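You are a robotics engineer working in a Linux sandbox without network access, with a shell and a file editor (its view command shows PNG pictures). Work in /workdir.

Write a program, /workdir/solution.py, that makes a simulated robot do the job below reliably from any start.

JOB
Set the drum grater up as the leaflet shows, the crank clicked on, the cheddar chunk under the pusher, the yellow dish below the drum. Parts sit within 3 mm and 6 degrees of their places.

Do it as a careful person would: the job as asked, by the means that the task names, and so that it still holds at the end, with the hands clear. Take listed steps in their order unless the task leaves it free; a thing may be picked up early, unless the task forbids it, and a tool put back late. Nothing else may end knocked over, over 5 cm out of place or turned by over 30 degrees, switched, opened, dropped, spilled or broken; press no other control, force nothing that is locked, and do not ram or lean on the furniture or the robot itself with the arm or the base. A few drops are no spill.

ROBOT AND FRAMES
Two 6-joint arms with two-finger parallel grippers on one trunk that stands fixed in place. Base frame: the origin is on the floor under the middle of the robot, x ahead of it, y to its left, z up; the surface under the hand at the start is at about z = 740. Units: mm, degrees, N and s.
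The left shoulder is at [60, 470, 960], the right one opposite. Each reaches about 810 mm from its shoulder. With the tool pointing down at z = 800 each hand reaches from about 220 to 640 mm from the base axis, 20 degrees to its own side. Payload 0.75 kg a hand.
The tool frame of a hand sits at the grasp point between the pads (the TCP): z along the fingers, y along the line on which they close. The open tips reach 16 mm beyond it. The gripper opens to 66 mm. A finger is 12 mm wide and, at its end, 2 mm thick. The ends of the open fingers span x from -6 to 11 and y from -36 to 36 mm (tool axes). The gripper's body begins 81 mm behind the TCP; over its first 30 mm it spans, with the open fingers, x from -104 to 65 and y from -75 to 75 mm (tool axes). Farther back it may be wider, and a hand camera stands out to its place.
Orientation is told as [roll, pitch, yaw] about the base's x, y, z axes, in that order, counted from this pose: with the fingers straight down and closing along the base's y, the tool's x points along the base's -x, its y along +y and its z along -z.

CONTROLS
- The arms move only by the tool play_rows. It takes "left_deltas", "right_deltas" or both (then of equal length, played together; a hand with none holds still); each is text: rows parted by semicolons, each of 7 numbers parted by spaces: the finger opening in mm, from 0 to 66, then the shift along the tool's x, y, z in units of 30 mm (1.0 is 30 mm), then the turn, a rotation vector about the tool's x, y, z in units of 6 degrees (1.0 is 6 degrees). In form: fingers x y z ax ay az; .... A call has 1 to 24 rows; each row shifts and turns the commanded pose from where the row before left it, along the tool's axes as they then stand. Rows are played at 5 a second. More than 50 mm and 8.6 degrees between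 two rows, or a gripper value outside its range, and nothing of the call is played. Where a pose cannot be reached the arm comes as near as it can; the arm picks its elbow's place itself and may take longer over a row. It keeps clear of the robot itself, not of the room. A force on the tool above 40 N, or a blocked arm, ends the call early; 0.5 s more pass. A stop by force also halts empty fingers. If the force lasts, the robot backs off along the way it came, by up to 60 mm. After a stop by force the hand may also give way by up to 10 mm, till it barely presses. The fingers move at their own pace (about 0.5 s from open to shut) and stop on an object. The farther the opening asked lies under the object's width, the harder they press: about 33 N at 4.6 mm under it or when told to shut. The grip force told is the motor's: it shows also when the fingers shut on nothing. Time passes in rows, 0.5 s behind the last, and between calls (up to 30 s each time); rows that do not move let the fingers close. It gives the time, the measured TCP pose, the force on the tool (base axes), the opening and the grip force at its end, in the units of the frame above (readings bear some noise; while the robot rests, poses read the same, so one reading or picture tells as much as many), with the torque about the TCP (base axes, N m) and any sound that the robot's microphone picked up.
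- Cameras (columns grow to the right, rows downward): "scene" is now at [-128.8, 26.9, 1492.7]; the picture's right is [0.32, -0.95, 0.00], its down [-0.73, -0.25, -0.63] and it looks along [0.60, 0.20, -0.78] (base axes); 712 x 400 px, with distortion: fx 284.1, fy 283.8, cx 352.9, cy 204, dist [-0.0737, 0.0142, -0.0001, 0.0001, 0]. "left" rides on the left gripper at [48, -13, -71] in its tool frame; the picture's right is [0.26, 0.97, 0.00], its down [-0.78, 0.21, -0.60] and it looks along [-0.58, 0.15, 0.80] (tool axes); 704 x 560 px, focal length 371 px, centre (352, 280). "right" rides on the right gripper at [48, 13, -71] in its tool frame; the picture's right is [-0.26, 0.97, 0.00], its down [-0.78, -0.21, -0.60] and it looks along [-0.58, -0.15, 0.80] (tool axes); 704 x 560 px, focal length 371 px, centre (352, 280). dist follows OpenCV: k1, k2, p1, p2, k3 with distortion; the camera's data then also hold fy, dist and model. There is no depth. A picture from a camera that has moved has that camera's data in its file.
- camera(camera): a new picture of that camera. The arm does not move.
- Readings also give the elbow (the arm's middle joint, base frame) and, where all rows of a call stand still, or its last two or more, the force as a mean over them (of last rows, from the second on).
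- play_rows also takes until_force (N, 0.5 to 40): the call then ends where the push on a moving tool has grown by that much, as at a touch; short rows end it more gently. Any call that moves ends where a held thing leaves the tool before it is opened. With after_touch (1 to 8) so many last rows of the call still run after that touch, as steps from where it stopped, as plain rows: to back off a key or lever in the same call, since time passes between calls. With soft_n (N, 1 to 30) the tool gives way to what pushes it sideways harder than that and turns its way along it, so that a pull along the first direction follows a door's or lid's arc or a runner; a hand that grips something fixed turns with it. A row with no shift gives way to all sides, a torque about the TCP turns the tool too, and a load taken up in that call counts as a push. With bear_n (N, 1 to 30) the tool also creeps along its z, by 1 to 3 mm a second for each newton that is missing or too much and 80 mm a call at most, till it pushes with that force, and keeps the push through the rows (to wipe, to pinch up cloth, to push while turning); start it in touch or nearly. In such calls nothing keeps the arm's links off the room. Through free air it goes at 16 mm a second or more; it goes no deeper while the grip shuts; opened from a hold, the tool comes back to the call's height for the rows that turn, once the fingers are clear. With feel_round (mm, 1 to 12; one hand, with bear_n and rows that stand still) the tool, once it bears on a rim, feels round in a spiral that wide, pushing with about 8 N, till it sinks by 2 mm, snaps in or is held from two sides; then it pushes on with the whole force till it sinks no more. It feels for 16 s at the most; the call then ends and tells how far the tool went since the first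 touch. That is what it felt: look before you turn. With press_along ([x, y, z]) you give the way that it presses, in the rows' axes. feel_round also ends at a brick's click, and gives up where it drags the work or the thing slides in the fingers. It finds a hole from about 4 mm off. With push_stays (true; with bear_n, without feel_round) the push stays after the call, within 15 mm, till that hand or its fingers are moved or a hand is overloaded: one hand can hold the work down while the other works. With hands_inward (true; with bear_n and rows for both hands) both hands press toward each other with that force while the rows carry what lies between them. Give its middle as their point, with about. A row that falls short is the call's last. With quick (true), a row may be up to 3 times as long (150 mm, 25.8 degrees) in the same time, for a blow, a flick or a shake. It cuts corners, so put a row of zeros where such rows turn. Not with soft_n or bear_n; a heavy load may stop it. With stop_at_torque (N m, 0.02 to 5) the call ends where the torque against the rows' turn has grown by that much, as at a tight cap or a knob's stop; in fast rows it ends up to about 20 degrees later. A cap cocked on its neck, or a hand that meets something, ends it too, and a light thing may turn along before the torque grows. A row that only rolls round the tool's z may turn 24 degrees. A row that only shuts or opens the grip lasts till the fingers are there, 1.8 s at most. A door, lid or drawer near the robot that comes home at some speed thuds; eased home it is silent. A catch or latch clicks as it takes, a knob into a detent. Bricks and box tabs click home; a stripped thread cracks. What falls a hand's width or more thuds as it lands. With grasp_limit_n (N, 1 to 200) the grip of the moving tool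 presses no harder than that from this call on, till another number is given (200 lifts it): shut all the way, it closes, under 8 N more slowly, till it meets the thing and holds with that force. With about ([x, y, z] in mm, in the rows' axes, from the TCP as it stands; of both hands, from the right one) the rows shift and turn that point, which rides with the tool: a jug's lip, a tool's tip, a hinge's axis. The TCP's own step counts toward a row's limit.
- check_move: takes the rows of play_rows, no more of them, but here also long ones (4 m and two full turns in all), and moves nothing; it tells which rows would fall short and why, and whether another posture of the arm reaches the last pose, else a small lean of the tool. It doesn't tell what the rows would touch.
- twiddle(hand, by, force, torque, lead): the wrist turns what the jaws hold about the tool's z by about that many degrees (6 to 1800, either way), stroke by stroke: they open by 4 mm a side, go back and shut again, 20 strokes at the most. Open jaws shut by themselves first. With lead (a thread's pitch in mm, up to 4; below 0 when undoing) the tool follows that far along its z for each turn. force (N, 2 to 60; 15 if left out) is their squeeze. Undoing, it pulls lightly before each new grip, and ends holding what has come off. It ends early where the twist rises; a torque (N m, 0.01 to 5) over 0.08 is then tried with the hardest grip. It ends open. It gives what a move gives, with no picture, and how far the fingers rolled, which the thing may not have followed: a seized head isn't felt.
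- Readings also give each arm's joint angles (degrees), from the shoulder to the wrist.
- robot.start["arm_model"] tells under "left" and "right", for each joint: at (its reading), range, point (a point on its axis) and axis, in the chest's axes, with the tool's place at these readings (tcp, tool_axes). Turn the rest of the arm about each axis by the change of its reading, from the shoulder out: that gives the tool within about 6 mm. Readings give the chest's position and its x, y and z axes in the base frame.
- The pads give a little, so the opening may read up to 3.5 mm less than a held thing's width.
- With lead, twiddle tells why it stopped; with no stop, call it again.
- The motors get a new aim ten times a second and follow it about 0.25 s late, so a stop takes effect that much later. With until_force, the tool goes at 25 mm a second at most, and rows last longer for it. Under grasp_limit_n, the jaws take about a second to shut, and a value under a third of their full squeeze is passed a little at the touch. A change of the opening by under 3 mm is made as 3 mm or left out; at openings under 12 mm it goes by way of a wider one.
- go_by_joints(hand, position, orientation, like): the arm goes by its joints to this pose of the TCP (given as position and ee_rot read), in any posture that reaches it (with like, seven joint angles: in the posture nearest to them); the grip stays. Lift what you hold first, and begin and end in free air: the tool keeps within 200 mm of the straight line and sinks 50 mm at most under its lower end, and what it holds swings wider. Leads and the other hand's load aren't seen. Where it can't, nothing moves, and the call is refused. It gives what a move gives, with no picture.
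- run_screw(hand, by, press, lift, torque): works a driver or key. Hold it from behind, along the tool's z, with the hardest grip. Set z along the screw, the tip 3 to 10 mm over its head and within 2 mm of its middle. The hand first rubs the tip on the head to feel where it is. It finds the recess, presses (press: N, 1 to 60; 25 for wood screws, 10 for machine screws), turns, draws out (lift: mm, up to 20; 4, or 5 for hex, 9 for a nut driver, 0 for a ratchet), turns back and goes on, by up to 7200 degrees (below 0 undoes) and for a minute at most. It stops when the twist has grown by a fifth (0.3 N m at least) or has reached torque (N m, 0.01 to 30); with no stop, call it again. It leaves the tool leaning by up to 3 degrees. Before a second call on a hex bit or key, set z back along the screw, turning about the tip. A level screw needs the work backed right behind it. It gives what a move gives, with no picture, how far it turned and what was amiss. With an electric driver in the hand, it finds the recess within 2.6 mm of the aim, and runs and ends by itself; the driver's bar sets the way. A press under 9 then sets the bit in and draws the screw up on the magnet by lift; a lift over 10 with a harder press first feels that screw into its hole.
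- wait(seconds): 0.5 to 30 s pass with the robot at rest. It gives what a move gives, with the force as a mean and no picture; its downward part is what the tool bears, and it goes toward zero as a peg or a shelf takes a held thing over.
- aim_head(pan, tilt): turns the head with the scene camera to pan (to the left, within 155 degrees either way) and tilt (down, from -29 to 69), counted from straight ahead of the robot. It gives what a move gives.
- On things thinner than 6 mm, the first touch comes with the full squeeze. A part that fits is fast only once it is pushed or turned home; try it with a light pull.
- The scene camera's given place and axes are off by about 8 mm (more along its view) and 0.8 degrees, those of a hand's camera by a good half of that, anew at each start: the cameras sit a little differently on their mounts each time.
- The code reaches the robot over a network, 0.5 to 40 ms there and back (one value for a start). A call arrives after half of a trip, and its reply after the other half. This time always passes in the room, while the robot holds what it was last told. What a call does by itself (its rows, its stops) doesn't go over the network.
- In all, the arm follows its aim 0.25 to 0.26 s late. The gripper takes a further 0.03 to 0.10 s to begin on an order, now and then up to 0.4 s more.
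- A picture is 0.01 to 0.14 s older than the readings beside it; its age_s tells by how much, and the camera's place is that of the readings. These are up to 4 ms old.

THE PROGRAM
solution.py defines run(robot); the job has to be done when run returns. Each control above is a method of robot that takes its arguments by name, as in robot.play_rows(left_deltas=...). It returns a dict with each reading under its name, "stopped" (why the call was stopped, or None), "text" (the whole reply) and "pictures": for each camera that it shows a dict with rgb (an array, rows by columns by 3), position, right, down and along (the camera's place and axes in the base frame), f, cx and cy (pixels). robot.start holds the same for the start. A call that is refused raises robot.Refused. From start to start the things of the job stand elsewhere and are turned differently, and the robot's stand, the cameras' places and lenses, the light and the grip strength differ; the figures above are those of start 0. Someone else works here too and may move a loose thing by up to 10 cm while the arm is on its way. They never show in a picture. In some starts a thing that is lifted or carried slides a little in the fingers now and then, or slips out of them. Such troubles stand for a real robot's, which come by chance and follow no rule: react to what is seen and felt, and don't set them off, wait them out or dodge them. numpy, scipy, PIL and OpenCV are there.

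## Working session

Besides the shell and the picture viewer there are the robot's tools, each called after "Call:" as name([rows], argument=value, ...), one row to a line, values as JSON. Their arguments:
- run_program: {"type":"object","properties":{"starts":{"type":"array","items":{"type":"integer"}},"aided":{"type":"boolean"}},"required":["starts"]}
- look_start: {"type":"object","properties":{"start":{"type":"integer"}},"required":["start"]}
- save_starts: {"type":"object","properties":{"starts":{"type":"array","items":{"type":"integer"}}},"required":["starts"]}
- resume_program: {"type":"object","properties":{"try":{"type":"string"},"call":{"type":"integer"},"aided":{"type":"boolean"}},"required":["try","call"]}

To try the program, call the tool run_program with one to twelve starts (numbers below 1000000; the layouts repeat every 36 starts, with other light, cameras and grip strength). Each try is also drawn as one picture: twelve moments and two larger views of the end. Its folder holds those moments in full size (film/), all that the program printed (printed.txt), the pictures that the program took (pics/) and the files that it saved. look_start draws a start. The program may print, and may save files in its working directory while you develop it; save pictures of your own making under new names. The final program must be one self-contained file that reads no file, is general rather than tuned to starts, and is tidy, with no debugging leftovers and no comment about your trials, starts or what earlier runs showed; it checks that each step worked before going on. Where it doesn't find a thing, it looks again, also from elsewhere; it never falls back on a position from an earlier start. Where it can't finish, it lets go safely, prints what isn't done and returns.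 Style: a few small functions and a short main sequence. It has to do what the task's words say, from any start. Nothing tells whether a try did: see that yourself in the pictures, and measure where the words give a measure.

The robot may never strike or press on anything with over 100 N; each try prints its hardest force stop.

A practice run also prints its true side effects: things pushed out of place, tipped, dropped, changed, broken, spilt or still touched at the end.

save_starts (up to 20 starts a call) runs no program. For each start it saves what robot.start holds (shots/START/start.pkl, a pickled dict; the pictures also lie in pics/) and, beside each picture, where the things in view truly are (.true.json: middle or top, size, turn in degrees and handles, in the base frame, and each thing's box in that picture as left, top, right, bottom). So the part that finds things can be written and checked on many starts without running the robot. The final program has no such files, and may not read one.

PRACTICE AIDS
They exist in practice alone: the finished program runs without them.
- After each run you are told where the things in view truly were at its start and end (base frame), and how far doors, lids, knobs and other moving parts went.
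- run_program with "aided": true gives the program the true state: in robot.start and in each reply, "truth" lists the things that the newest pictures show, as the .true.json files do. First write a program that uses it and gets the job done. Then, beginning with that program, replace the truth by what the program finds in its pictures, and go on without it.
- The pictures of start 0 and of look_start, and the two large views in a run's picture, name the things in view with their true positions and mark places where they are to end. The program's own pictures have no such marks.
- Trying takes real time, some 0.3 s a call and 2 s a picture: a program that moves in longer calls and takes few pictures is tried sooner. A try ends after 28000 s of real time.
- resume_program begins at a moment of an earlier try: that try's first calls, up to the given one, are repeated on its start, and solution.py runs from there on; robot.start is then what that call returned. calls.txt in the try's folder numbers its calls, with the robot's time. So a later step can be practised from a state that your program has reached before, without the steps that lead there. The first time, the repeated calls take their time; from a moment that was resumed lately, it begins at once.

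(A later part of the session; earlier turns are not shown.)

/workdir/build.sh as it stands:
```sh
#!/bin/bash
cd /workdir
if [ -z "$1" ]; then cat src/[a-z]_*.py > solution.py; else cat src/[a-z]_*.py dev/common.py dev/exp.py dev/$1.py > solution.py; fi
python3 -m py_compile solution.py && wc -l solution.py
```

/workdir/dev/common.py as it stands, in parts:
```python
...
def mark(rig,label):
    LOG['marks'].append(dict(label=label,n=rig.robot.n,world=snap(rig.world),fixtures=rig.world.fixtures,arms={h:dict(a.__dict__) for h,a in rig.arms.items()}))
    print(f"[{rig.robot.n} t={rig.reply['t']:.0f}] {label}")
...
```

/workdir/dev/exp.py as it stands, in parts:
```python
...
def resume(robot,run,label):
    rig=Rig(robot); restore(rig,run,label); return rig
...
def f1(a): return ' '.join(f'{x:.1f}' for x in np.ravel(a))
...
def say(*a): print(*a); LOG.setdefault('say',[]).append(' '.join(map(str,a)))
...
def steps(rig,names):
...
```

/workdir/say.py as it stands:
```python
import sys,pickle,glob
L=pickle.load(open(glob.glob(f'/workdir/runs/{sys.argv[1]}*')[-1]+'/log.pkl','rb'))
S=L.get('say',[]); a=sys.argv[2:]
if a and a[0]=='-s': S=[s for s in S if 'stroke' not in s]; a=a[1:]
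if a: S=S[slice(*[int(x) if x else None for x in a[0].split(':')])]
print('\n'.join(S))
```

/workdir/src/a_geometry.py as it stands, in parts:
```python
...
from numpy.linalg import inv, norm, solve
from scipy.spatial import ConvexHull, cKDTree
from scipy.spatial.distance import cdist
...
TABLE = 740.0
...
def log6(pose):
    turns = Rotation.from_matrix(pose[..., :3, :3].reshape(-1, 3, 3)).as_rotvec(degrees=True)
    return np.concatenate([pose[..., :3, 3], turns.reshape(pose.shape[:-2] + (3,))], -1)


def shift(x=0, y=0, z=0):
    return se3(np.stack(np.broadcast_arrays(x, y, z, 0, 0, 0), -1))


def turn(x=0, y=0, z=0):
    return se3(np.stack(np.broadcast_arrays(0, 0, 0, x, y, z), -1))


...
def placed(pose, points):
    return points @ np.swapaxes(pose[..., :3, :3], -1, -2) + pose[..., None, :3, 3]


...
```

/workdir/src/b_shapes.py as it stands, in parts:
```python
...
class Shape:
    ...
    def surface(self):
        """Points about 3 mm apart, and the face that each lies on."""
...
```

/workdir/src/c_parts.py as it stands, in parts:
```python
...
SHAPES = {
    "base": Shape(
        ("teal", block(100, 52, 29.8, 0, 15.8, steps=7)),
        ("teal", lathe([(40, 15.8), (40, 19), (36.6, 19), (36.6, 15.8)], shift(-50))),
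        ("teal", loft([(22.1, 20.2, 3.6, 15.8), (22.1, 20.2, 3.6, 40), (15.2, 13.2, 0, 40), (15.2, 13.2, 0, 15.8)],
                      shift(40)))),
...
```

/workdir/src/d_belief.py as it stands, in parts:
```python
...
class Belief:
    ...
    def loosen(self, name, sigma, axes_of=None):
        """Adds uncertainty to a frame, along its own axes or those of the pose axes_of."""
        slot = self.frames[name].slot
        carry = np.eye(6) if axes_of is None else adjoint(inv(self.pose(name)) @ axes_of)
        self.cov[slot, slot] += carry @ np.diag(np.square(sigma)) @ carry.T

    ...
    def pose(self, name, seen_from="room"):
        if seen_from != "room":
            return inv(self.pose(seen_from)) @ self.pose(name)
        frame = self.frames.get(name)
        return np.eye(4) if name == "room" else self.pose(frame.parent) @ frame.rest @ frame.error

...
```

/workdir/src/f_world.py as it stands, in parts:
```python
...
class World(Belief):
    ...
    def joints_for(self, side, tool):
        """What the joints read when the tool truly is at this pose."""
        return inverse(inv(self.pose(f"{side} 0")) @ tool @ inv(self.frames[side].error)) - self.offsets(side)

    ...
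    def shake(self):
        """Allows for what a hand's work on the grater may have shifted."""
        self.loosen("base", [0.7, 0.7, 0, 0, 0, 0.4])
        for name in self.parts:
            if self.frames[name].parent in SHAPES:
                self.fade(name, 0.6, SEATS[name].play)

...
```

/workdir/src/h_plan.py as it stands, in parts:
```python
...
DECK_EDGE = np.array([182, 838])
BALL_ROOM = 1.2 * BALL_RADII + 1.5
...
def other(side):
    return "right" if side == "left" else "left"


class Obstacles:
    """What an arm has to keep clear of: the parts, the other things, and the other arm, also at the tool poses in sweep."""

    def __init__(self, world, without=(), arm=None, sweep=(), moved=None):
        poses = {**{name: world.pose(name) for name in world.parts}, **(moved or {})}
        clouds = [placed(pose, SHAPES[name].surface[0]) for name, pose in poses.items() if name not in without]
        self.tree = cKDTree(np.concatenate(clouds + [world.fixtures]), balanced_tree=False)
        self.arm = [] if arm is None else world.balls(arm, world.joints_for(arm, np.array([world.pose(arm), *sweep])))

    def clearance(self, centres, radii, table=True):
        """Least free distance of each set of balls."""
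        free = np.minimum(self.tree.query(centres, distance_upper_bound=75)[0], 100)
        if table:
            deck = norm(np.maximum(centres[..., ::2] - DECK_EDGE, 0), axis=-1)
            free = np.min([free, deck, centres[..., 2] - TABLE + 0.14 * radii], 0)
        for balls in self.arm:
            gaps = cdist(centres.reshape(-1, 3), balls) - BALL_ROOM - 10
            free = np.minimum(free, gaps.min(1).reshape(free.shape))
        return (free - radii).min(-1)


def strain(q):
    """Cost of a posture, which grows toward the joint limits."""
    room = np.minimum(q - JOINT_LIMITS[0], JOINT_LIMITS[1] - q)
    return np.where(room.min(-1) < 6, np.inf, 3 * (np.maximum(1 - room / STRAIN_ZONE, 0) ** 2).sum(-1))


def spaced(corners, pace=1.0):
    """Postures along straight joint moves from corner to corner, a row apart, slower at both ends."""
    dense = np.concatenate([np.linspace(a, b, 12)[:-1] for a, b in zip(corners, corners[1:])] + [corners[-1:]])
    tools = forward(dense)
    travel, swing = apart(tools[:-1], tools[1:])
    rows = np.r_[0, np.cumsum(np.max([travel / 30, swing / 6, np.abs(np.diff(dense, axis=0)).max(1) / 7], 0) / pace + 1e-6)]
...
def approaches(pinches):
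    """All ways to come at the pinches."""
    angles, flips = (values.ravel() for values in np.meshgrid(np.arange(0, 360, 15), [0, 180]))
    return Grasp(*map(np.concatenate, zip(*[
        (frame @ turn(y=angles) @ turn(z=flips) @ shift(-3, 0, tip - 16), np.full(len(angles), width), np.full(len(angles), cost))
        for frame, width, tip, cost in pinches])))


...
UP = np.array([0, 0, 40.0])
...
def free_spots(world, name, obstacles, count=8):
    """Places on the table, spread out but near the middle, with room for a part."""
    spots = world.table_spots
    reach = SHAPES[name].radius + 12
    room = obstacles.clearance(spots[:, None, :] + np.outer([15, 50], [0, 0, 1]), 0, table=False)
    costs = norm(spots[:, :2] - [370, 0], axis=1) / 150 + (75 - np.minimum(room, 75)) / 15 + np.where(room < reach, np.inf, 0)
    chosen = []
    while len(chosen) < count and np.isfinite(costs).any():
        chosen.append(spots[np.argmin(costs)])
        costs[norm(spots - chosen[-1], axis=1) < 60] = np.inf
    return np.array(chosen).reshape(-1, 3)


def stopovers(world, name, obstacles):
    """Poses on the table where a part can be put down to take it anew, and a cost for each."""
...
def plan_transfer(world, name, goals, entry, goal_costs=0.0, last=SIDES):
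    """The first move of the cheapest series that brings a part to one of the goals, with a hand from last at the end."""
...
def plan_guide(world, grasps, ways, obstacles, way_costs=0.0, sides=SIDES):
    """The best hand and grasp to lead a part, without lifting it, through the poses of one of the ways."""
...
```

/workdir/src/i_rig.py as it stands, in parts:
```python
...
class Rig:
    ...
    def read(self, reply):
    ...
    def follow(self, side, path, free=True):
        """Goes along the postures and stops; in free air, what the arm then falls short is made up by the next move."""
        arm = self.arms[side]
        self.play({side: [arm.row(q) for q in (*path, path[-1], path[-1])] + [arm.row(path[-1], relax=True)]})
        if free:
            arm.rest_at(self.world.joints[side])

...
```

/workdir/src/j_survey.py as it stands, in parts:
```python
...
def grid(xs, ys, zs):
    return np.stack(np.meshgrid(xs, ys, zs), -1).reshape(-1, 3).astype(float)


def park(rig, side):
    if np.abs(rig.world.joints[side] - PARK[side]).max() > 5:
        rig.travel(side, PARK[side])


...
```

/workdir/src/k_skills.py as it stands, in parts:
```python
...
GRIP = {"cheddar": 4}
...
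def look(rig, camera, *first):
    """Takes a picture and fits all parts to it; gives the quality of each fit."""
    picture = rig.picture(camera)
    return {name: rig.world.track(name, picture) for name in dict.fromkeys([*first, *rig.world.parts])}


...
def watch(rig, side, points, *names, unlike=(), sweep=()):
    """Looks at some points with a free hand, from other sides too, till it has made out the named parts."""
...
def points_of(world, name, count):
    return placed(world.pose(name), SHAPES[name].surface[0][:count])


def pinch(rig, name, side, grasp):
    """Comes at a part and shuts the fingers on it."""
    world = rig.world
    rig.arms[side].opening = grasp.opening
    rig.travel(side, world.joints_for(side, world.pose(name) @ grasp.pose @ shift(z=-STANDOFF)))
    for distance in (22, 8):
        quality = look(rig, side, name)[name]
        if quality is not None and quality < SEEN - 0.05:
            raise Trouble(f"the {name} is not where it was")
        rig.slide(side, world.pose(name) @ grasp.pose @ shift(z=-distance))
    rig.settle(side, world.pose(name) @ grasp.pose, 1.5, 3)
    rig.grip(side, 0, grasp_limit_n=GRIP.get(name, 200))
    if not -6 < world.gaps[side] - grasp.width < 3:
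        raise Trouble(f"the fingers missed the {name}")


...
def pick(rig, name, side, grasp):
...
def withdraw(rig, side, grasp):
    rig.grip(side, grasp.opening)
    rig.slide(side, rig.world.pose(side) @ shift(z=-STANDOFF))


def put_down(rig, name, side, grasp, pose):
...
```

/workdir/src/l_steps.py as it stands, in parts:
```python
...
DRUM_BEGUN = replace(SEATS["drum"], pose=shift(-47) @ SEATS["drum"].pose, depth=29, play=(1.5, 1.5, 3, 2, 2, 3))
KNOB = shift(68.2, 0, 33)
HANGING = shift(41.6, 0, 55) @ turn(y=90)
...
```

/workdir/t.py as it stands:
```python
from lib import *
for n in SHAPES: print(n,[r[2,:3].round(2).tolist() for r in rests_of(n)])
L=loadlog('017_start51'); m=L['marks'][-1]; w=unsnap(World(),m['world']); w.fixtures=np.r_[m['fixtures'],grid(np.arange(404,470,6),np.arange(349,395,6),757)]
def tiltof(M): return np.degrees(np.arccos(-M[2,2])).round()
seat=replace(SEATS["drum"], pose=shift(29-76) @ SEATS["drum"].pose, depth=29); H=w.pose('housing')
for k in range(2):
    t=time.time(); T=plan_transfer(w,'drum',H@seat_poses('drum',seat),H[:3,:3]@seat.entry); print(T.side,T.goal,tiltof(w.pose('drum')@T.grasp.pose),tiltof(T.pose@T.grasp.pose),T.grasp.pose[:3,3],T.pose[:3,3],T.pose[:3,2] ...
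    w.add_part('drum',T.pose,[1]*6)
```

```bash
cd /workdir && python3 - <<'E'
s=open('src/h_plan.py').read()
i=s.index('class Obstacles'); j=s.index('def strain')
s=s[:i]+'''class Obstacles:
    """What an arm has to keep clear of: the parts, the other things, and the other arm, also at the tool poses in sweep."""
    CORNER, CELL, CELLS = np.array([160, -480, TABLE]), 8, np.array([84, 140, 48])

    def __init__(self, world, without=(), arm=None, sweep=(), moved=None):
        poses = {**{name: world.pose(name) for name in world.parts}, **(moved or {})}
        clouds = [placed(pose, SHAPES[name].surface[0]) for name, pose in poses.items() if name not in without]
        self.tree = cKDTree(np.concatenate(clouds + [world.fixtures]), balanced_tree=False)
        empty = np.ones(self.CELLS, bool)
        empty[self.cells(self.tree.data)] = False
        self.rough = self.CELL * distance_transform_edt(empty)
        self.arm = [] if arm is None else world.balls(arm, world.joints_for(arm, np.array([world.pose(arm), *sweep])))

    def cells(self, points):
        return tuple(np.moveaxis(np.clip(np.rint((points - self.CORNER) / self.CELL), 0, self.CELLS - 1).astype(int), -1, 0))

    def clearance(self, centres, radii, table=True):
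        """Least free distance of each set of balls."""
        free = self.rough[self.cells(centres)]
        if table:
            deck = norm(np.maximum(centres[..., ::2] - DECK_EDGE, 0), axis=-1)
            free = np.min([free, deck, centres[..., 2] - TABLE + 0.14 * radii], 0)
        for balls in self.arm:
            gaps = cdist(centres.reshape(-1, 3), balls) - BALL_ROOM - 10
            free = np.minimum(free, gaps.min(1).reshape(free.shape))
        near = (self.rough[self.cells(centres)] < np.minimum(radii + 16, 36)) & (free - radii > -12).all(-1, keepdims=True)
        floor = np.inf if not table else centres[near][:, 2] - TABLE + 0.14 * np.broadcast_to(radii, near.shape)[near]
        free[near] = np.minimum(self.tree.query(centres[near], eps=0.05)[0], floor)
        return (free - radii).min(-1)


'''+s[j:]
s=s.replace('''        free = self.rough[self.cells(centres)]
        if table:
            deck = norm(np.maximum(centres[..., ::2] - DECK_EDGE, 0), axis=-1)
            free = np.min([free, deck, centres[..., 2] - TABLE + 0.14 * radii], 0)
        for balls in self.arm:
            gaps = cdist(centres.reshape(-1, 3), balls) - BALL_ROOM - 10
            free = np.minimum(free, gaps.min(1).reshape(free.shape))
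        near = (self.rough[self.cells(centres)] < np.minimum(radii + 16, 36)) & (free - radii > -12).all(-1, keepdims=True)
        floor = np.inf if not table else centres[near][:, 2] - TABLE + 0.14 * np.broadcast_to(radii, near.shape)[near]
        free[near] = np.minimum(self.tree.query(centres[near], eps=0.05)[0], floor)
        return (free - radii).min(-1)
''','''        deck = norm(np.maximum(centres[..., ::2] - DECK_EDGE, 0), axis=-1)
        free = np.minimum(deck, centres[..., 2] - TABLE + 0.14 * radii)
        for balls in self.arm:
            free = np.minimum(free, (cdist(centres.reshape(-1, 3), balls) - BALL_ROOM - 10).min(1).reshape(free.shape))
        things = self.rough[self.cells(centres)]
        near = (things < np.minimum(radii + 16, 36)) & (np.minimum(free, things) - radii > -12).all(-1, keepdims=True)
        things[near] = self.tree.query(centres[near], eps=0.05)[0]
        return (np.minimum(free, things) - radii).min(-1)
''').replace("def clearance(self, centres, radii, table=True):","def clearance(self, centres, radii):")
s=s.replace("room = obstacles.clearance(spots[:, None, :] + np.outer([15, 50], [0, 0, 1]), 0, table=False)","room = obstacles.rough[obstacles.cells(spots[:, None] + np.outer([15, 50], [0, 0, 1]))].min(1)")
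open('src/h_plan.py','w').write(s)
s=open('src/a_geometry.py').read()
s=s.replace("from scipy.spatial import ConvexHull","from scipy.ndimage import distance_transform_edt\nfrom scipy.spatial import ConvexHull")
open('src/a_geometry.py','w').write(s)
E
python3 -m cProfile -s tottime t.py | sed -n '10,24p' | cut -c1-150
```

```text
left None 15.0 15.0 [ 4.71  0.   39.99] [320.  80. 740.] [0. 0. 1.] 3.049909830093384
left 6 75.0 47.0 [ 5.18  2.99 46.71] [488.42 101.13 865.92] [ 0. -1. -0.] 1.2148182392120361
         943470 function calls (928146 primitive calls) in 5.274 seconds

   Ordered by: internal time

   ncalls  tottime  percall  cumtime  percall filename:lineno(function)
        1    1.625    1.625    1.703    1.703 h_plan.py:128(grasps_of)
       40    0.929    0.023    1.214    0.030 h_plan.py:29(clearance)
       13    0.250    0.019    0.250    0.019 {method 'argsort' of 'numpy.ndarray' objects}
     1799    0.239    0.000    0.242    0.000 a_geometry.py:59(placed)
    10101    0.230    0.000    0.230    0.000 {method 'reduce' of 'numpy.ufunc' objects}
       10    0.222    0.022    0.438    0.044 a_geometry.py:112(inverse)
     1156    0.209    0.000    0.250    0.000 a_geometry.py:29(se3)
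       40    0.125    0.003    0.243    0.006 a_geometry.py:100(link_poses)
```

```bash
cd /workdir && cat >> src/l_steps.py <<'E'


def crank_angle(world):
    """How far the crank is from hanging straight down."""
    turned = inv(HANGING) @ world.pose("crank", "housing")
    return np.degrees(np.arctan2(turned[1, 0], turned[0, 0]))


def turn_crank(rig):
    """Leads the knob round, loosely held, till the crank hangs down."""
    world, angle = rig.world, crank_angle(rig.world)

    def knob_at(angles):
        return world.pose("housing") @ HANGING @ turn(z=angles) @ KNOB @ turn(z=-angles)

    grasps = approaches([(turn(z=around), 22, 7, 0) for around in range(0, 180, 15)])
    ways = np.linspace([angle, angle - 360 * np.sign(angle)], 0, 7).T
    move = plan_guide(world, grasps[grasps.pose[:, 2, 2] < -0.4], knob_at(ways), Obstacles(world, ["crank"]), abs(ways[:, 0]) / 30)
    side, start = move.side, ways[move.goal, 0]
    park(rig, other(side))
    pinch(rig, "crank", side, replace(move.grasp, pose=world.pose("room", "crank") @ knob_at(angle) @ move.grasp.pose), 5)
    rig.follow(side, world.joints_for(side, knob_at(np.linspace(start, 0, int(abs(start) / 4) + 3)) @ move.grasp.pose), False)
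    world.frames["drum"].rest = world.frames["drum"].rest @ turn(z=-angle)
    world.shake()
    withdraw(rig, side, move.grasp)
    watch(rig, side, points_of(world, "crank", 100), "housing", "crank")
E
python3 - <<'E'
s=open('/workdir/src/l_steps.py').read()
s=s.replace("KNOB = shift(68.2, 0, 33)","KNOB = shift(68.2, 0, 37)")
open('/workdir/src/l_steps.py','w').write(s)
s=open('/workdir/src/k_skills.py').read()
s=s.replace("def pinch(rig, name, side, grasp):","def pinch(rig, name, side, grasp, force=None):").replace("grasp_limit_n=GRIP.get(name, 200)","grasp_limit_n=force or GRIP.get(name, 200)")
open('/workdir/src/k_skills.py','w').write(s)
s=open('/workdir/src/d_belief.py').read()
s=s.replace('''        frame = self.frames.get(name)
        return np.eye(4) if name''','''        frame = self.frames.get(name)
        return np.eye(4) if name''')
open('/workdir/src/d_belief.py','w').write(s)
E
cat > dev/e4.py <<'E'
def dev(robot):
    rig=resume(robot,'017_start51','housing'); w=rig.world
    w.fixtures=np.r_[w.fixtures,grid(np.arange(404,470,6),np.arange(349,395,6),757)]
    P,c=stopovers(w,'drum',Obstacles(w,['drum'])); P=P[(c>2)&(c<3.25)]
    T=plan_transfer(w,'drum',P,UP); pick(rig,'drum',T.side,T.grasp); put_down(rig,'drum',T.side,T.grasp,T.pose); say('lay',f1(T.pose[:3,3]),f1(T.pose[:3,2]))
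    for k in range(3):
        w.loosen('drum',[3,3,1,1,1,5]); say(look(rig,T.side,'drum')['drum'],f1(log6(inv(T.pose)@w.pose('drum')))); robot.wait(seconds=4)
    mark(rig,'lying')
    steps(rig,'drum pushed crank turned cheddar chute pusher dish')
E
./build.sh e4
```

```text
1497 solution.py
```

Call:
resume_program(try="017_start51", call=109)

```text
start 51: the program ran to its end; ended at 345 s after 57 calls; force stops 0; side effects: none; picture: runs/019_start51/film.png
truly, at the start (base frame, mm): grater base middle [488.0, 40.0, 760.0], turned -89.0 degrees; grater column middle [361.0, 92.0, 777.0], turned 131.0 degrees; grater housing middle [546.0, 244.0, 790.0], turned 116.0 degrees; shredding drum middle [441.0, 283.0, 795.0], turned -107.0 degrees; cheddar chunk middle [370.0, -7.0, 761.0], turned -49.0 degrees; feed chute middle [331.0, -136.0, 770.0], turned -110.0 degrees; food pusher middle [440.0, -116.0, 773.0], turned -102.0 degrees; yellow dish middle [324.0, 251.0, 761.0], turned -103.0 degrees; grater crank middle [588.0, 86.0, 752.0], turned -81.0 degrees; cinnamon tin middle [435.0, 370.0, 748.0], turned 0.0 degrees; yellow mailer right inner wall middle [391.0, 477.0, 741.0], turned to 0.0 degrees (shut 90.0, open 0.0); yellow mailer right wall top middle [391.0, 509.0, 741.0], turned to 0.0 degrees (shut 90.0, open 0.0); yellow mailer right outer wall middle [391.0, 542.0, 741.0], turned to -0.0 degrees (shut 90.0, open 0.0); yellow mailer right front ear middle [308.0, 551.0, 741.0], turned to -0.0 degrees (shut 90.0, open 0.0); yellow mailer right back ear middle [473.0, 551.0, 741.0], turned to 0.0 degrees (shut 90.0, open 0.0)
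truly, at the end (base frame, mm): grater base middle [488.0, 40.0, 760.0], turned -89.0 degrees; grater column middle [489.0, 1.0, 794.0], turned 91.0 degrees; grater housing middle [489.0, 4.0, 862.0], turned -89.0 degrees; shredding drum middle [488.0, 51.0, 861.0], turned 174.0 degrees; cheddar chunk middle [370.0, -7.0, 761.0], turned -49.0 degrees; feed chute middle [331.0, -136.0, 770.0], turned -110.0 degrees; food pusher middle [440.0, -116.0, 773.0], turned -102.0 degrees; yellow dish middle [324.0, 251.0, 761.0], turned -103.0 degrees; grater crank middle [588.0, 86.0, 752.0], turned -81.0 degrees; cinnamon tin middle [435.0, 370.0, 748.0], turned 0.0 degrees; leaflet middle [771.0, 33.0, 873.0], turned -83.0 degrees; yellow mailer right inner wall middle [391.0, 477.0, 741.0], turned to 0.0 degrees (shut 90.0, open 0.0); yellow mailer right wall top middle [391.0, 509.0, 741.0], turned to 0.0 degrees (shut 90.0, open 0.0)
truly, parts that move: yellow mailer right inner wall turns from 90 (shut) to 0 (open) degrees: 0 at the start, 0 to 0 on the way, 0 at the end; yellow mailer right wall top turns from 90 (shut) to 0 (open) degrees: 0 at the start, 0 to 0 on the way, 0 at the end; yellow mailer right outer wall turns from 90 (shut) to 0 (open) degrees: -0 at the start, -0 to -0 on the way, -0 at the end; yellow mailer right front ear turns from 90 (shut) to 0 (open) degrees: -0 at the start, -0 to -0 on the way, -0 at the end; yellow mailer right back ear turns from 90 (shut) to 0 (open) degrees: 0 at the start, 0 to 0 on the way, 0 at the end; yellow mailer right lid wing turns from 90 (shut) to 0 (open) degrees: 0 at the start, 0 to 0 on the way, 0 at the end
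lay 285.1 37.5 767.7 0.6 0.8 0.0
0.8193434 -4.5 -5.8 1.1 -0.6 0.7 -0.8
0.8256832 -4.5 -5.6 1.1 -0.5 0.6 -1.1
0.81041324 -4.7 -5.4 1.2 -0.5 0.6 -1.4
[132 t=263] lying
[161 t=328] drum
Traceback (most recent call last):
  File "solution.py", line 1443, in run
    try: dev(spy)
         ~~~^^^^^
  File "solution.py", line 1497, in dev
    steps(rig,'drum pushed crank turned cheddar chute pusher dish')
    ~~~~~^^^^^^^^^^^^^^^^^^^^^^^^^^^^^^^^^^^^^^^^^^^^^^^^^^^^^^^^^^
  File "solution.py", line 1484, in steps
    try: S.get(n,lambda: fit(rig,n))(); break
         ~~~~~~~~~~~~~~~~~~~~~~~~~~~^^
  File "solution.py", line 1481, in <lambda>
    S={'drum':lambda: fit(rig,'drum',DRUM_BEGUN),'pushed':lambda: push_drum(rig),'crank':lambda: click_crank(rig),'turned':lambda: turn_crank(rig)}
                                                                  ~~~~~~~~~^^^^^
  File "solution.py", line 1338, in push_drum
    hold_drum(rig).let_go()
    ~~~~~~~~~^^^^^
  File "solution.py", line 1327, in hold_drum
    pinch(rig, "drum", move.side, move.grasp)
    ~~~~~^^^^^^^^^^^^^^^^^^^^^^^^^^^^^^^^^^^^
  File "solution.py", line 1140, in pinch
    raise Trouble(f"the {name} is not where it was")
<run_path>.Trouble: the drum is not where it was
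```

```bash
cd /workdir && python3 say.py 019
```

```text
plan drum left 14 tilt 45.0 46.0 w 55.6 2.4 -1.4 49.1
 [119] hold drum 54.8 q0.85 0.7 0.0 0.3 -0.1 0.5 0.1
 [121] hold drum 54.8 q0.86 0.6 0.0 0.3 -0.1 0.5 0.1
lay 285.1 37.5 767.7 0.6 0.8 0.0
0.8193434 -4.5 -5.8 1.1 -0.6 0.7 -0.8
0.8256832 -4.5 -5.6 1.1 -0.5 0.6 -1.1
0.81041324 -4.7 -5.4 1.2 -0.5 0.6 -1.4
plan drum left 18 tilt 8.0 30.0 w 55.6 6.1 -3.5 37.0
 [141] hold drum 54.3 q0.85 -0.2 0.1 -0.9 0.0 -0.2 -0.6
 [144] hold drum 54.3 q0.79 -0.2 0.2 -1.0 0.1 -0.1 -0.5
 [150] lined 0.6 0.3 -37.2 -0.4 0.5 0.1 sd 0.5 0.5 0.3 0.3 0.3 1.1
  [152] stroke 27.4 F0: -1.4 -1.1 -26.0 0.5 0.1 0.2 | 4.9 -5.4 -0.9
  [153] stroke 21.0 F0: -0.6 -1.1 -20.8 0.2 0.1 0.3 | 0.3 0.9 -0.2
  [154] stroke 15.8 F0: -0.9 -0.8 -15.8 0.1 0.1 0.4 | 0.1 1.2 -0.6
  [155] stroke 10.8 F0: -0.6 -0.7 -11.1 0.2 0.0 0.4 | -1.6 1.6 -0.8
  [156] stroke 6.1 F0: -0.1 -0.6 -5.3 0.3 0.2 0.3 | -0.6 2.0 -0.3
  [157] stroke 0.3 F0: -0.1 -0.4 0.2 0.2 0.3 0.2 | -3.2 4.2 -0.5
 [161] seated drum 0.6 -1.3 -6.3 3.9 -0.5 0.3
```

```bash
cd /workdir && ls && wc -l src/*.py dev/*.py *.py && cat src/a_geometry.py src/b_shapes.py
```

```text
D.pkl
OB.pkl
__pycache__
ba.py
build.sh
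dev
devarm.py
devlib.py
devmesh.py
devmodels.py
fing.py
fitdev.py
kin.py
lib.py
old
ov.py
par.json
pics
runs
say.py
shots
show.py
solution.py
src
start0
sv.pkl
t.py
t2.py
tab.py
up.py
v
   144 src/a_geometry.py
    97 src/b_shapes.py
   116 src/c_parts.py
    86 src/d_belief.py
   145 src/e_vision.py
   145 src/f_world.py
   231 src/h_plan.py
    97 src/i_rig.py
    35 src/j_survey.py
   208 src/k_skills.py
    95 src/l_steps.py
    46 dev/common.py
    11 dev/e1.py
    26 dev/e2.py
    11 dev/e3.py
     9 dev/e4.py
    43 dev/exp.py
    13 dev/survey.py
    59 ba.py
    22 devarm.py
    43 devlib.py
    81 devmesh.py
    24 devmodels.py
    44 fing.py
    48 fitdev.py
    50 kin.py
    39 lib.py
    10 ov.py
     6 say.py
    23 show.py
  1497 solution.py
     8 t.py
    22 t2.py
    15 tab.py
    14 up.py
  3563 total
"""Assembles the drum grater in the leaflet's order.

The parts are found by fitting their shapes to the pictures. One Kalman filter holds their poses together with the errors
of the arms and cameras, so that every picture also calibrates the robot. Lengths are in mm, angles in degrees.
"""
from dataclasses import dataclass, field, replace
from functools import cache, cached_property

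import cv2
import numpy as np
from numpy.linalg import inv, norm, solve
from scipy.ndimage import distance_transform_edt
from scipy.spatial import ConvexHull, cKDTree
from scipy.spatial.distance import cdist
from scipy.spatial.transform import Rotation

TABLE = 740.0
OPEN = 66.0
SIDES = {"left": 1, "right": -1}
RANDOM = np.random.default_rng(0)


class Trouble(Exception):
    """A step did not go as planned."""


# ---------------------------------------------------------------------------------------------------------------- poses

def se3(twist):
    """Pose from a shift and a rotation vector; like the helpers below, it also takes arrays of them."""
    twist = np.asarray(twist, float)
    flat = twist.reshape(-1, 6)
    poses = np.tile(np.eye(4), (len(flat), 1, 1))
    poses[:, :3, :3] = Rotation.from_rotvec(flat[:, 3:], degrees=True).as_matrix()
    poses[:, :3, 3] = flat[:, :3]
    return poses.reshape(twist.shape[:-1] + (4, 4))


def log6(pose):
    turns = Rotation.from_matrix(pose[..., :3, :3].reshape(-1, 3, 3)).as_rotvec(degrees=True)
    return np.concatenate([pose[..., :3, 3], turns.reshape(pose.shape[:-2] + (3,))], -1)


def shift(x=0, y=0, z=0):
    return se3(np.stack(np.broadcast_arrays(x, y, z, 0, 0, 0), -1))


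def turn(x=0, y=0, z=0):
    return se3(np.stack(np.broadcast_arrays(0, 0, 0, x, y, z), -1))


def axes(x, y, z, origin=(0, 0, 0)):
    """Pose with the given axes."""
    pose = shift(*origin)
    pose[:3, :3] = Rotation.from_matrix(np.column_stack([x, y, z])).as_matrix()
    return pose


def placed(pose, points):
    return points @ np.swapaxes(pose[..., :3, :3], -1, -2) + pose[..., None, :3, 3]


def unit(vectors):
    return vectors / (norm(vectors, axis=-1, keepdims=True) + 1e-12)


def adjoint(pose):
    """Carries a small twist out of the pose's frame."""
    rotation = pose[:3, :3]
    return np.block([[rotation, np.cross(np.eye(3), np.radians(pose[:3, 3])) @ rotation], [np.zeros((3, 3)), rotation]])


def between(start, end, shares):
    """Poses at these shares of the straight way from start to end."""
    return start @ se3(np.multiply.outer(shares, log6(inv(start) @ end)))


def apart(a, b):
    """Distance and angle between poses."""
    twist = log6(inv(a) @ b)
    return norm(twist[..., :3], axis=-1), norm(twist[..., 3:], axis=-1)


# ----------------------------------------------------------------------------------------------------------- kinematics

SHOULDERS = {side: shift(60, 470 * sign, 960) for side, sign in SIDES.items()}
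LINKS = np.array([shift(), shift(), shift(60, 0, 300) @ turn(y=-90), shift(300), shift(), shift()])
JOINT_AXES = np.eye(6)[[5, 4, 4, 3, 4, 3]]
FLANGE = shift(200) @ turn(y=90)
JOINT_LIMITS = np.array([[-120, -80, 18, -160, 10, -171], [120, 68, 170, 160, 122, 171]])
MOUNTS = {side: axes([0.2558 * s, 0.9667, 0], [-0.7757, 0.2051 * s, -0.5968], [-0.5769, 0.1529 * s, 0.8024],
                     [48, -12.7 * s, -71]) for side, s in SIDES.items()}


def joint_steps(q):
    """Pose of each link in the one before it."""
    return LINKS @ se3(np.asarray(q)[..., None] * JOINT_AXES)


def link_poses(q):
    """Poses of the six links in the shoulder's frame."""
    poses = joint_steps(q)
    for joint in range(1, 6):
        poses[..., joint, :, :] = poses[..., joint - 1, :, :] @ poses[..., joint, :, :]
    return poses


def forward(q):
    return link_poses(q)[..., 5, :, :] @ FLANGE


def inverse(tool):
    """Joint angles for a tool pose in the shoulder's frame; out of reach, the elbow comes out past its limit."""
    hand = tool @ inv(FLANGE)
    x, y, z = np.moveaxis(hand[..., :3, 3], -1, 0)
    upper, fore = np.hypot(60, 300), 300
    span = np.clip(norm(hand[..., :3, 3], axis=-1), 30, upper + fore - 1e-3)
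    waist, rise = np.degrees(np.arctan2(y, x)), np.degrees(np.arctan2(z, np.hypot(x, y)))
    lift = np.degrees(np.arccos((upper ** 2 + span ** 2 - fore ** 2) / (2 * upper * span)))
    pitch = np.degrees(np.arccos((fore ** 2 + span ** 2 - upper ** 2) / (2 * fore * span))) - rise
    shoulder = np.degrees(np.arctan2(300, 60)) - rise - lift
    w = turn(y=-pitch) @ turn(z=-waist) @ hand
    wrist = np.degrees([np.arctan2(w[..., 1, 0], -w[..., 2, 0]), np.arccos(np.clip(w[..., 0, 0], -1, 1)),
                        np.arctan2(w[..., 0, 1], w[..., 0, 2])])
    return np.stack([waist, shoulder, pitch + 90 - shoulder, *wrist], -1)


def joint_room(q):
    """Degrees left to the nearest joint limit."""
    return np.minimum(q - JOINT_LIMITS[0], JOINT_LIMITS[1] - q).min(-1)


def torques(q, force, point):
    """Torque about each joint from a force at a point that is given in the tool's frame."""
    links = link_poses(q)
    joint_axes = np.einsum("jab,jb->ja", links[:, :3, :3], JOINT_AXES[:, 3:])
    return np.cross(joint_axes, placed(links[5] @ FLANGE, np.array([point])) - links[:, :3, 3]) @ force


def borne(q):
    """What the joints have to be told to bear the hand's weight at these angles."""
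    return q + torques(q, [0, 0, 1], [-10, 0, -130]) * [0, 0.0024, 0.0019, 0.0083, 0.0034, 0.012]


# --------------------------------------------------------------------------------------------------------------- shapes

def skin(rings):
    """Triangles that join each ring of corners to the next."""
    a, b = rings, np.roll(rings, -1, 1)
    return np.concatenate([np.stack([a[:-1], b[:-1], b[1:]], 2), np.stack([a[:-1], b[1:], a[1:]], 2)]).reshape(-1, 3, 3)


def loft(sections, pose=np.eye(4), steps=4):
    """Solid whose sections are rounded boxes: half length, half width, corner radius, height."""
    angle = np.concatenate([np.linspace(quarter, quarter + 1, steps) for quarter in range(4)]) * np.pi / 2
    sx, sy = np.repeat([1, -1, -1, 1], steps), np.repeat([1, 1, -1, -1], steps)
    rings = [np.c_[sx * (x - r) + r * np.cos(angle), sy * (y - r) + r * np.sin(angle), 0 * angle + z]
             for x, y, r, z in sections]
    return skin(placed(pose, np.array(rings)))


def lathe(profile, pose=np.eye(4), steps=9):
    return loft([(r, r, r, z) for r, z in profile], pose, steps)


def block(x, y, r, bottom, top, pose=np.eye(4), steps=4):
    return loft([(0, 0, 0, bottom), (x, y, r, bottom), (x, y, r, top), (0, 0, 0, top)], pose, steps)


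class Shape:
    """Coloured solids, with the edges between their faces and points spread over their surface."""

    def __init__(self, *solids):
        faces = np.concatenate([triangles for _, triangles in solids])
        owner = np.repeat(np.arange(len(solids)), [len(triangles) for _, triangles in solids])
        normals = np.cross(faces[:, 1] - faces[:, 0], faces[:, 2] - faces[:, 0])
        keep = norm(normals, axis=1) > 1e-4
        self.faces, self.normals, self.owner = faces[keep], unit(normals[keep]), owner[keep]
        self.colours = np.array([colour for colour, _ in solids])[self.owner]
        self.corners = np.unique(self.faces.reshape(-1, 3).round(3), axis=0)
        self.centre = (self.corners.min(0) + self.corners.max(0)) / 2
        self.radius = norm(self.corners - self.centre, axis=1).max()

    @cached_property
    def edges(self):
        """Both ends of each edge, the two faces that meet there, and whether they make a crease."""
        sides = {(owner, *face[k], *face[k - 2]): index
                 for index, (owner, face) in enumerate(zip(self.owner, self.faces.round(3).tolist())) for k in range(3)}
        pairs = [(key[1:], (index, sides.get((key[0], *key[4:], *key[1:4]), index))) for key, index in sides.items()]
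        ends, faces = np.array([p[0] for p in pairs]).reshape(-1, 2, 3), np.array([p[1] for p in pairs])
        flatness = (self.normals[faces[:, 0]] * self.normals[faces[:, 1]]).sum(1)
        keep = (faces[:, 0] < faces[:, 1]) & (flatness < 0.9999)
        return ends[keep], faces[keep], flatness[keep] < 0.8

    @cached_property
    def surface(self):
        """Points about 3 mm apart, and the face that each lies on."""
        points, owners = [], []
        for index, face in enumerate(self.faces):
            shares = np.linspace(0, 1, int(norm(face - face[[1, 2, 0]], axis=1).max() / 2.5) + 2)
            u, v = (grid[np.add.outer(shares, shares) <= 1.001] for grid in np.meshgrid(shares, shares))
            points.append(np.c_[u, v, 1 - u - v] @ face)
            owners.append(np.full(len(u), index))
        points, owners = np.concatenate(points), np.concatenate(owners)
        order = RANDOM.permutation(len(points))
        keep = RANDOM.permutation(order[np.unique(np.floor(points[order] / 3), axis=0, return_index=True)[1]])
        return points[keep], owners[keep]


def fingers(gap, margin=0.0):
    """The two fingers in the tool's frame."""
    sections = np.array([(-25, 22, 6.4, 36, -68), (-25, 21.8, 6.4, 30, -50), (-14.4, 15.5, 3.45, 17.6, -20),
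                         (-1.7, 8.25, 0, 1.73, 16.2)]) + margin * np.array([-1, 1, -1, 1, 1])
    rings = np.array([[[x1, y0, z], [x1, y1, z], [x0, y1, z], [x0, y0, z]] for x0, x1, y0, y1, z in sections])
    finger = skin(np.concatenate([rings[:1, [0] * 4], rings, rings[-1:, [0] * 4]])) + [0, gap / 2, 0]
    return Shape(("black", finger), ("black", (finger * [1, -1, 1])[:, ::-1]))


FINGER_BALLS = np.array([(x, y, z, r) for xs, y, z, r in [
    ((0.5, 6), 1, 14.5, 1.8), ((-1, 7), 2.6, 8, 2.8), ((-3, 7), 5.2, 0, 4.2), ((-5, 7.5), 7.8, -10, 5.8),
    ((-7.5, 8.5), 11, -22, 7.8), ((-10, 9), 15, -37, 10.3), ((-13, 11), 19, -55, 13), ((-10, 10), 20, -73, 13)] for x in xs])
PALM_BALLS = np.array([(0, y, -98, 25) for y in (-56, -28, 0, 28, 56)] + [(0, 0, z, 36) for z in (-130, -165, -200)]
                      + [(-78, 0, -122, 35), (-45, 0, -130, 27), (48, -12, -88, 21), (48, 12, -88, 21)], float)
BALL_RADII = np.r_[FINGER_BALLS[:, 3], FINGER_BALLS[:, 3], PALM_BALLS[:, 3], [33] * 6, [45] * 5]


def hand_balls(gap):
    """Centres of balls that fill the hand, in the tool's frame."""
    finger = FINGER_BALLS[:, :3] + np.multiply.outer(gap, [0, 0.5, 0])[..., None, :]
    palm = np.broadcast_to(PALM_BALLS[:, :3], finger.shape[:-2] + (len(PALM_BALLS), 3))
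    return np.concatenate([finger, finger * [1, -1, 1], palm], -2)


def arm_balls(q, gap):
    """Centres of balls that fill the hand and the arm, in the shoulder's frame."""
    links = link_poses(q)
    return np.concatenate([placed(links[..., 5, :, :] @ FLANGE, hand_balls(gap)),
                           placed(links[..., 2, :, :], np.outer(np.arange(6), [50, 0, 0])),
                           placed(links[..., 1, :, :], np.outer(np.arange(1, 6), [0, 0, 58]))], -2)
```

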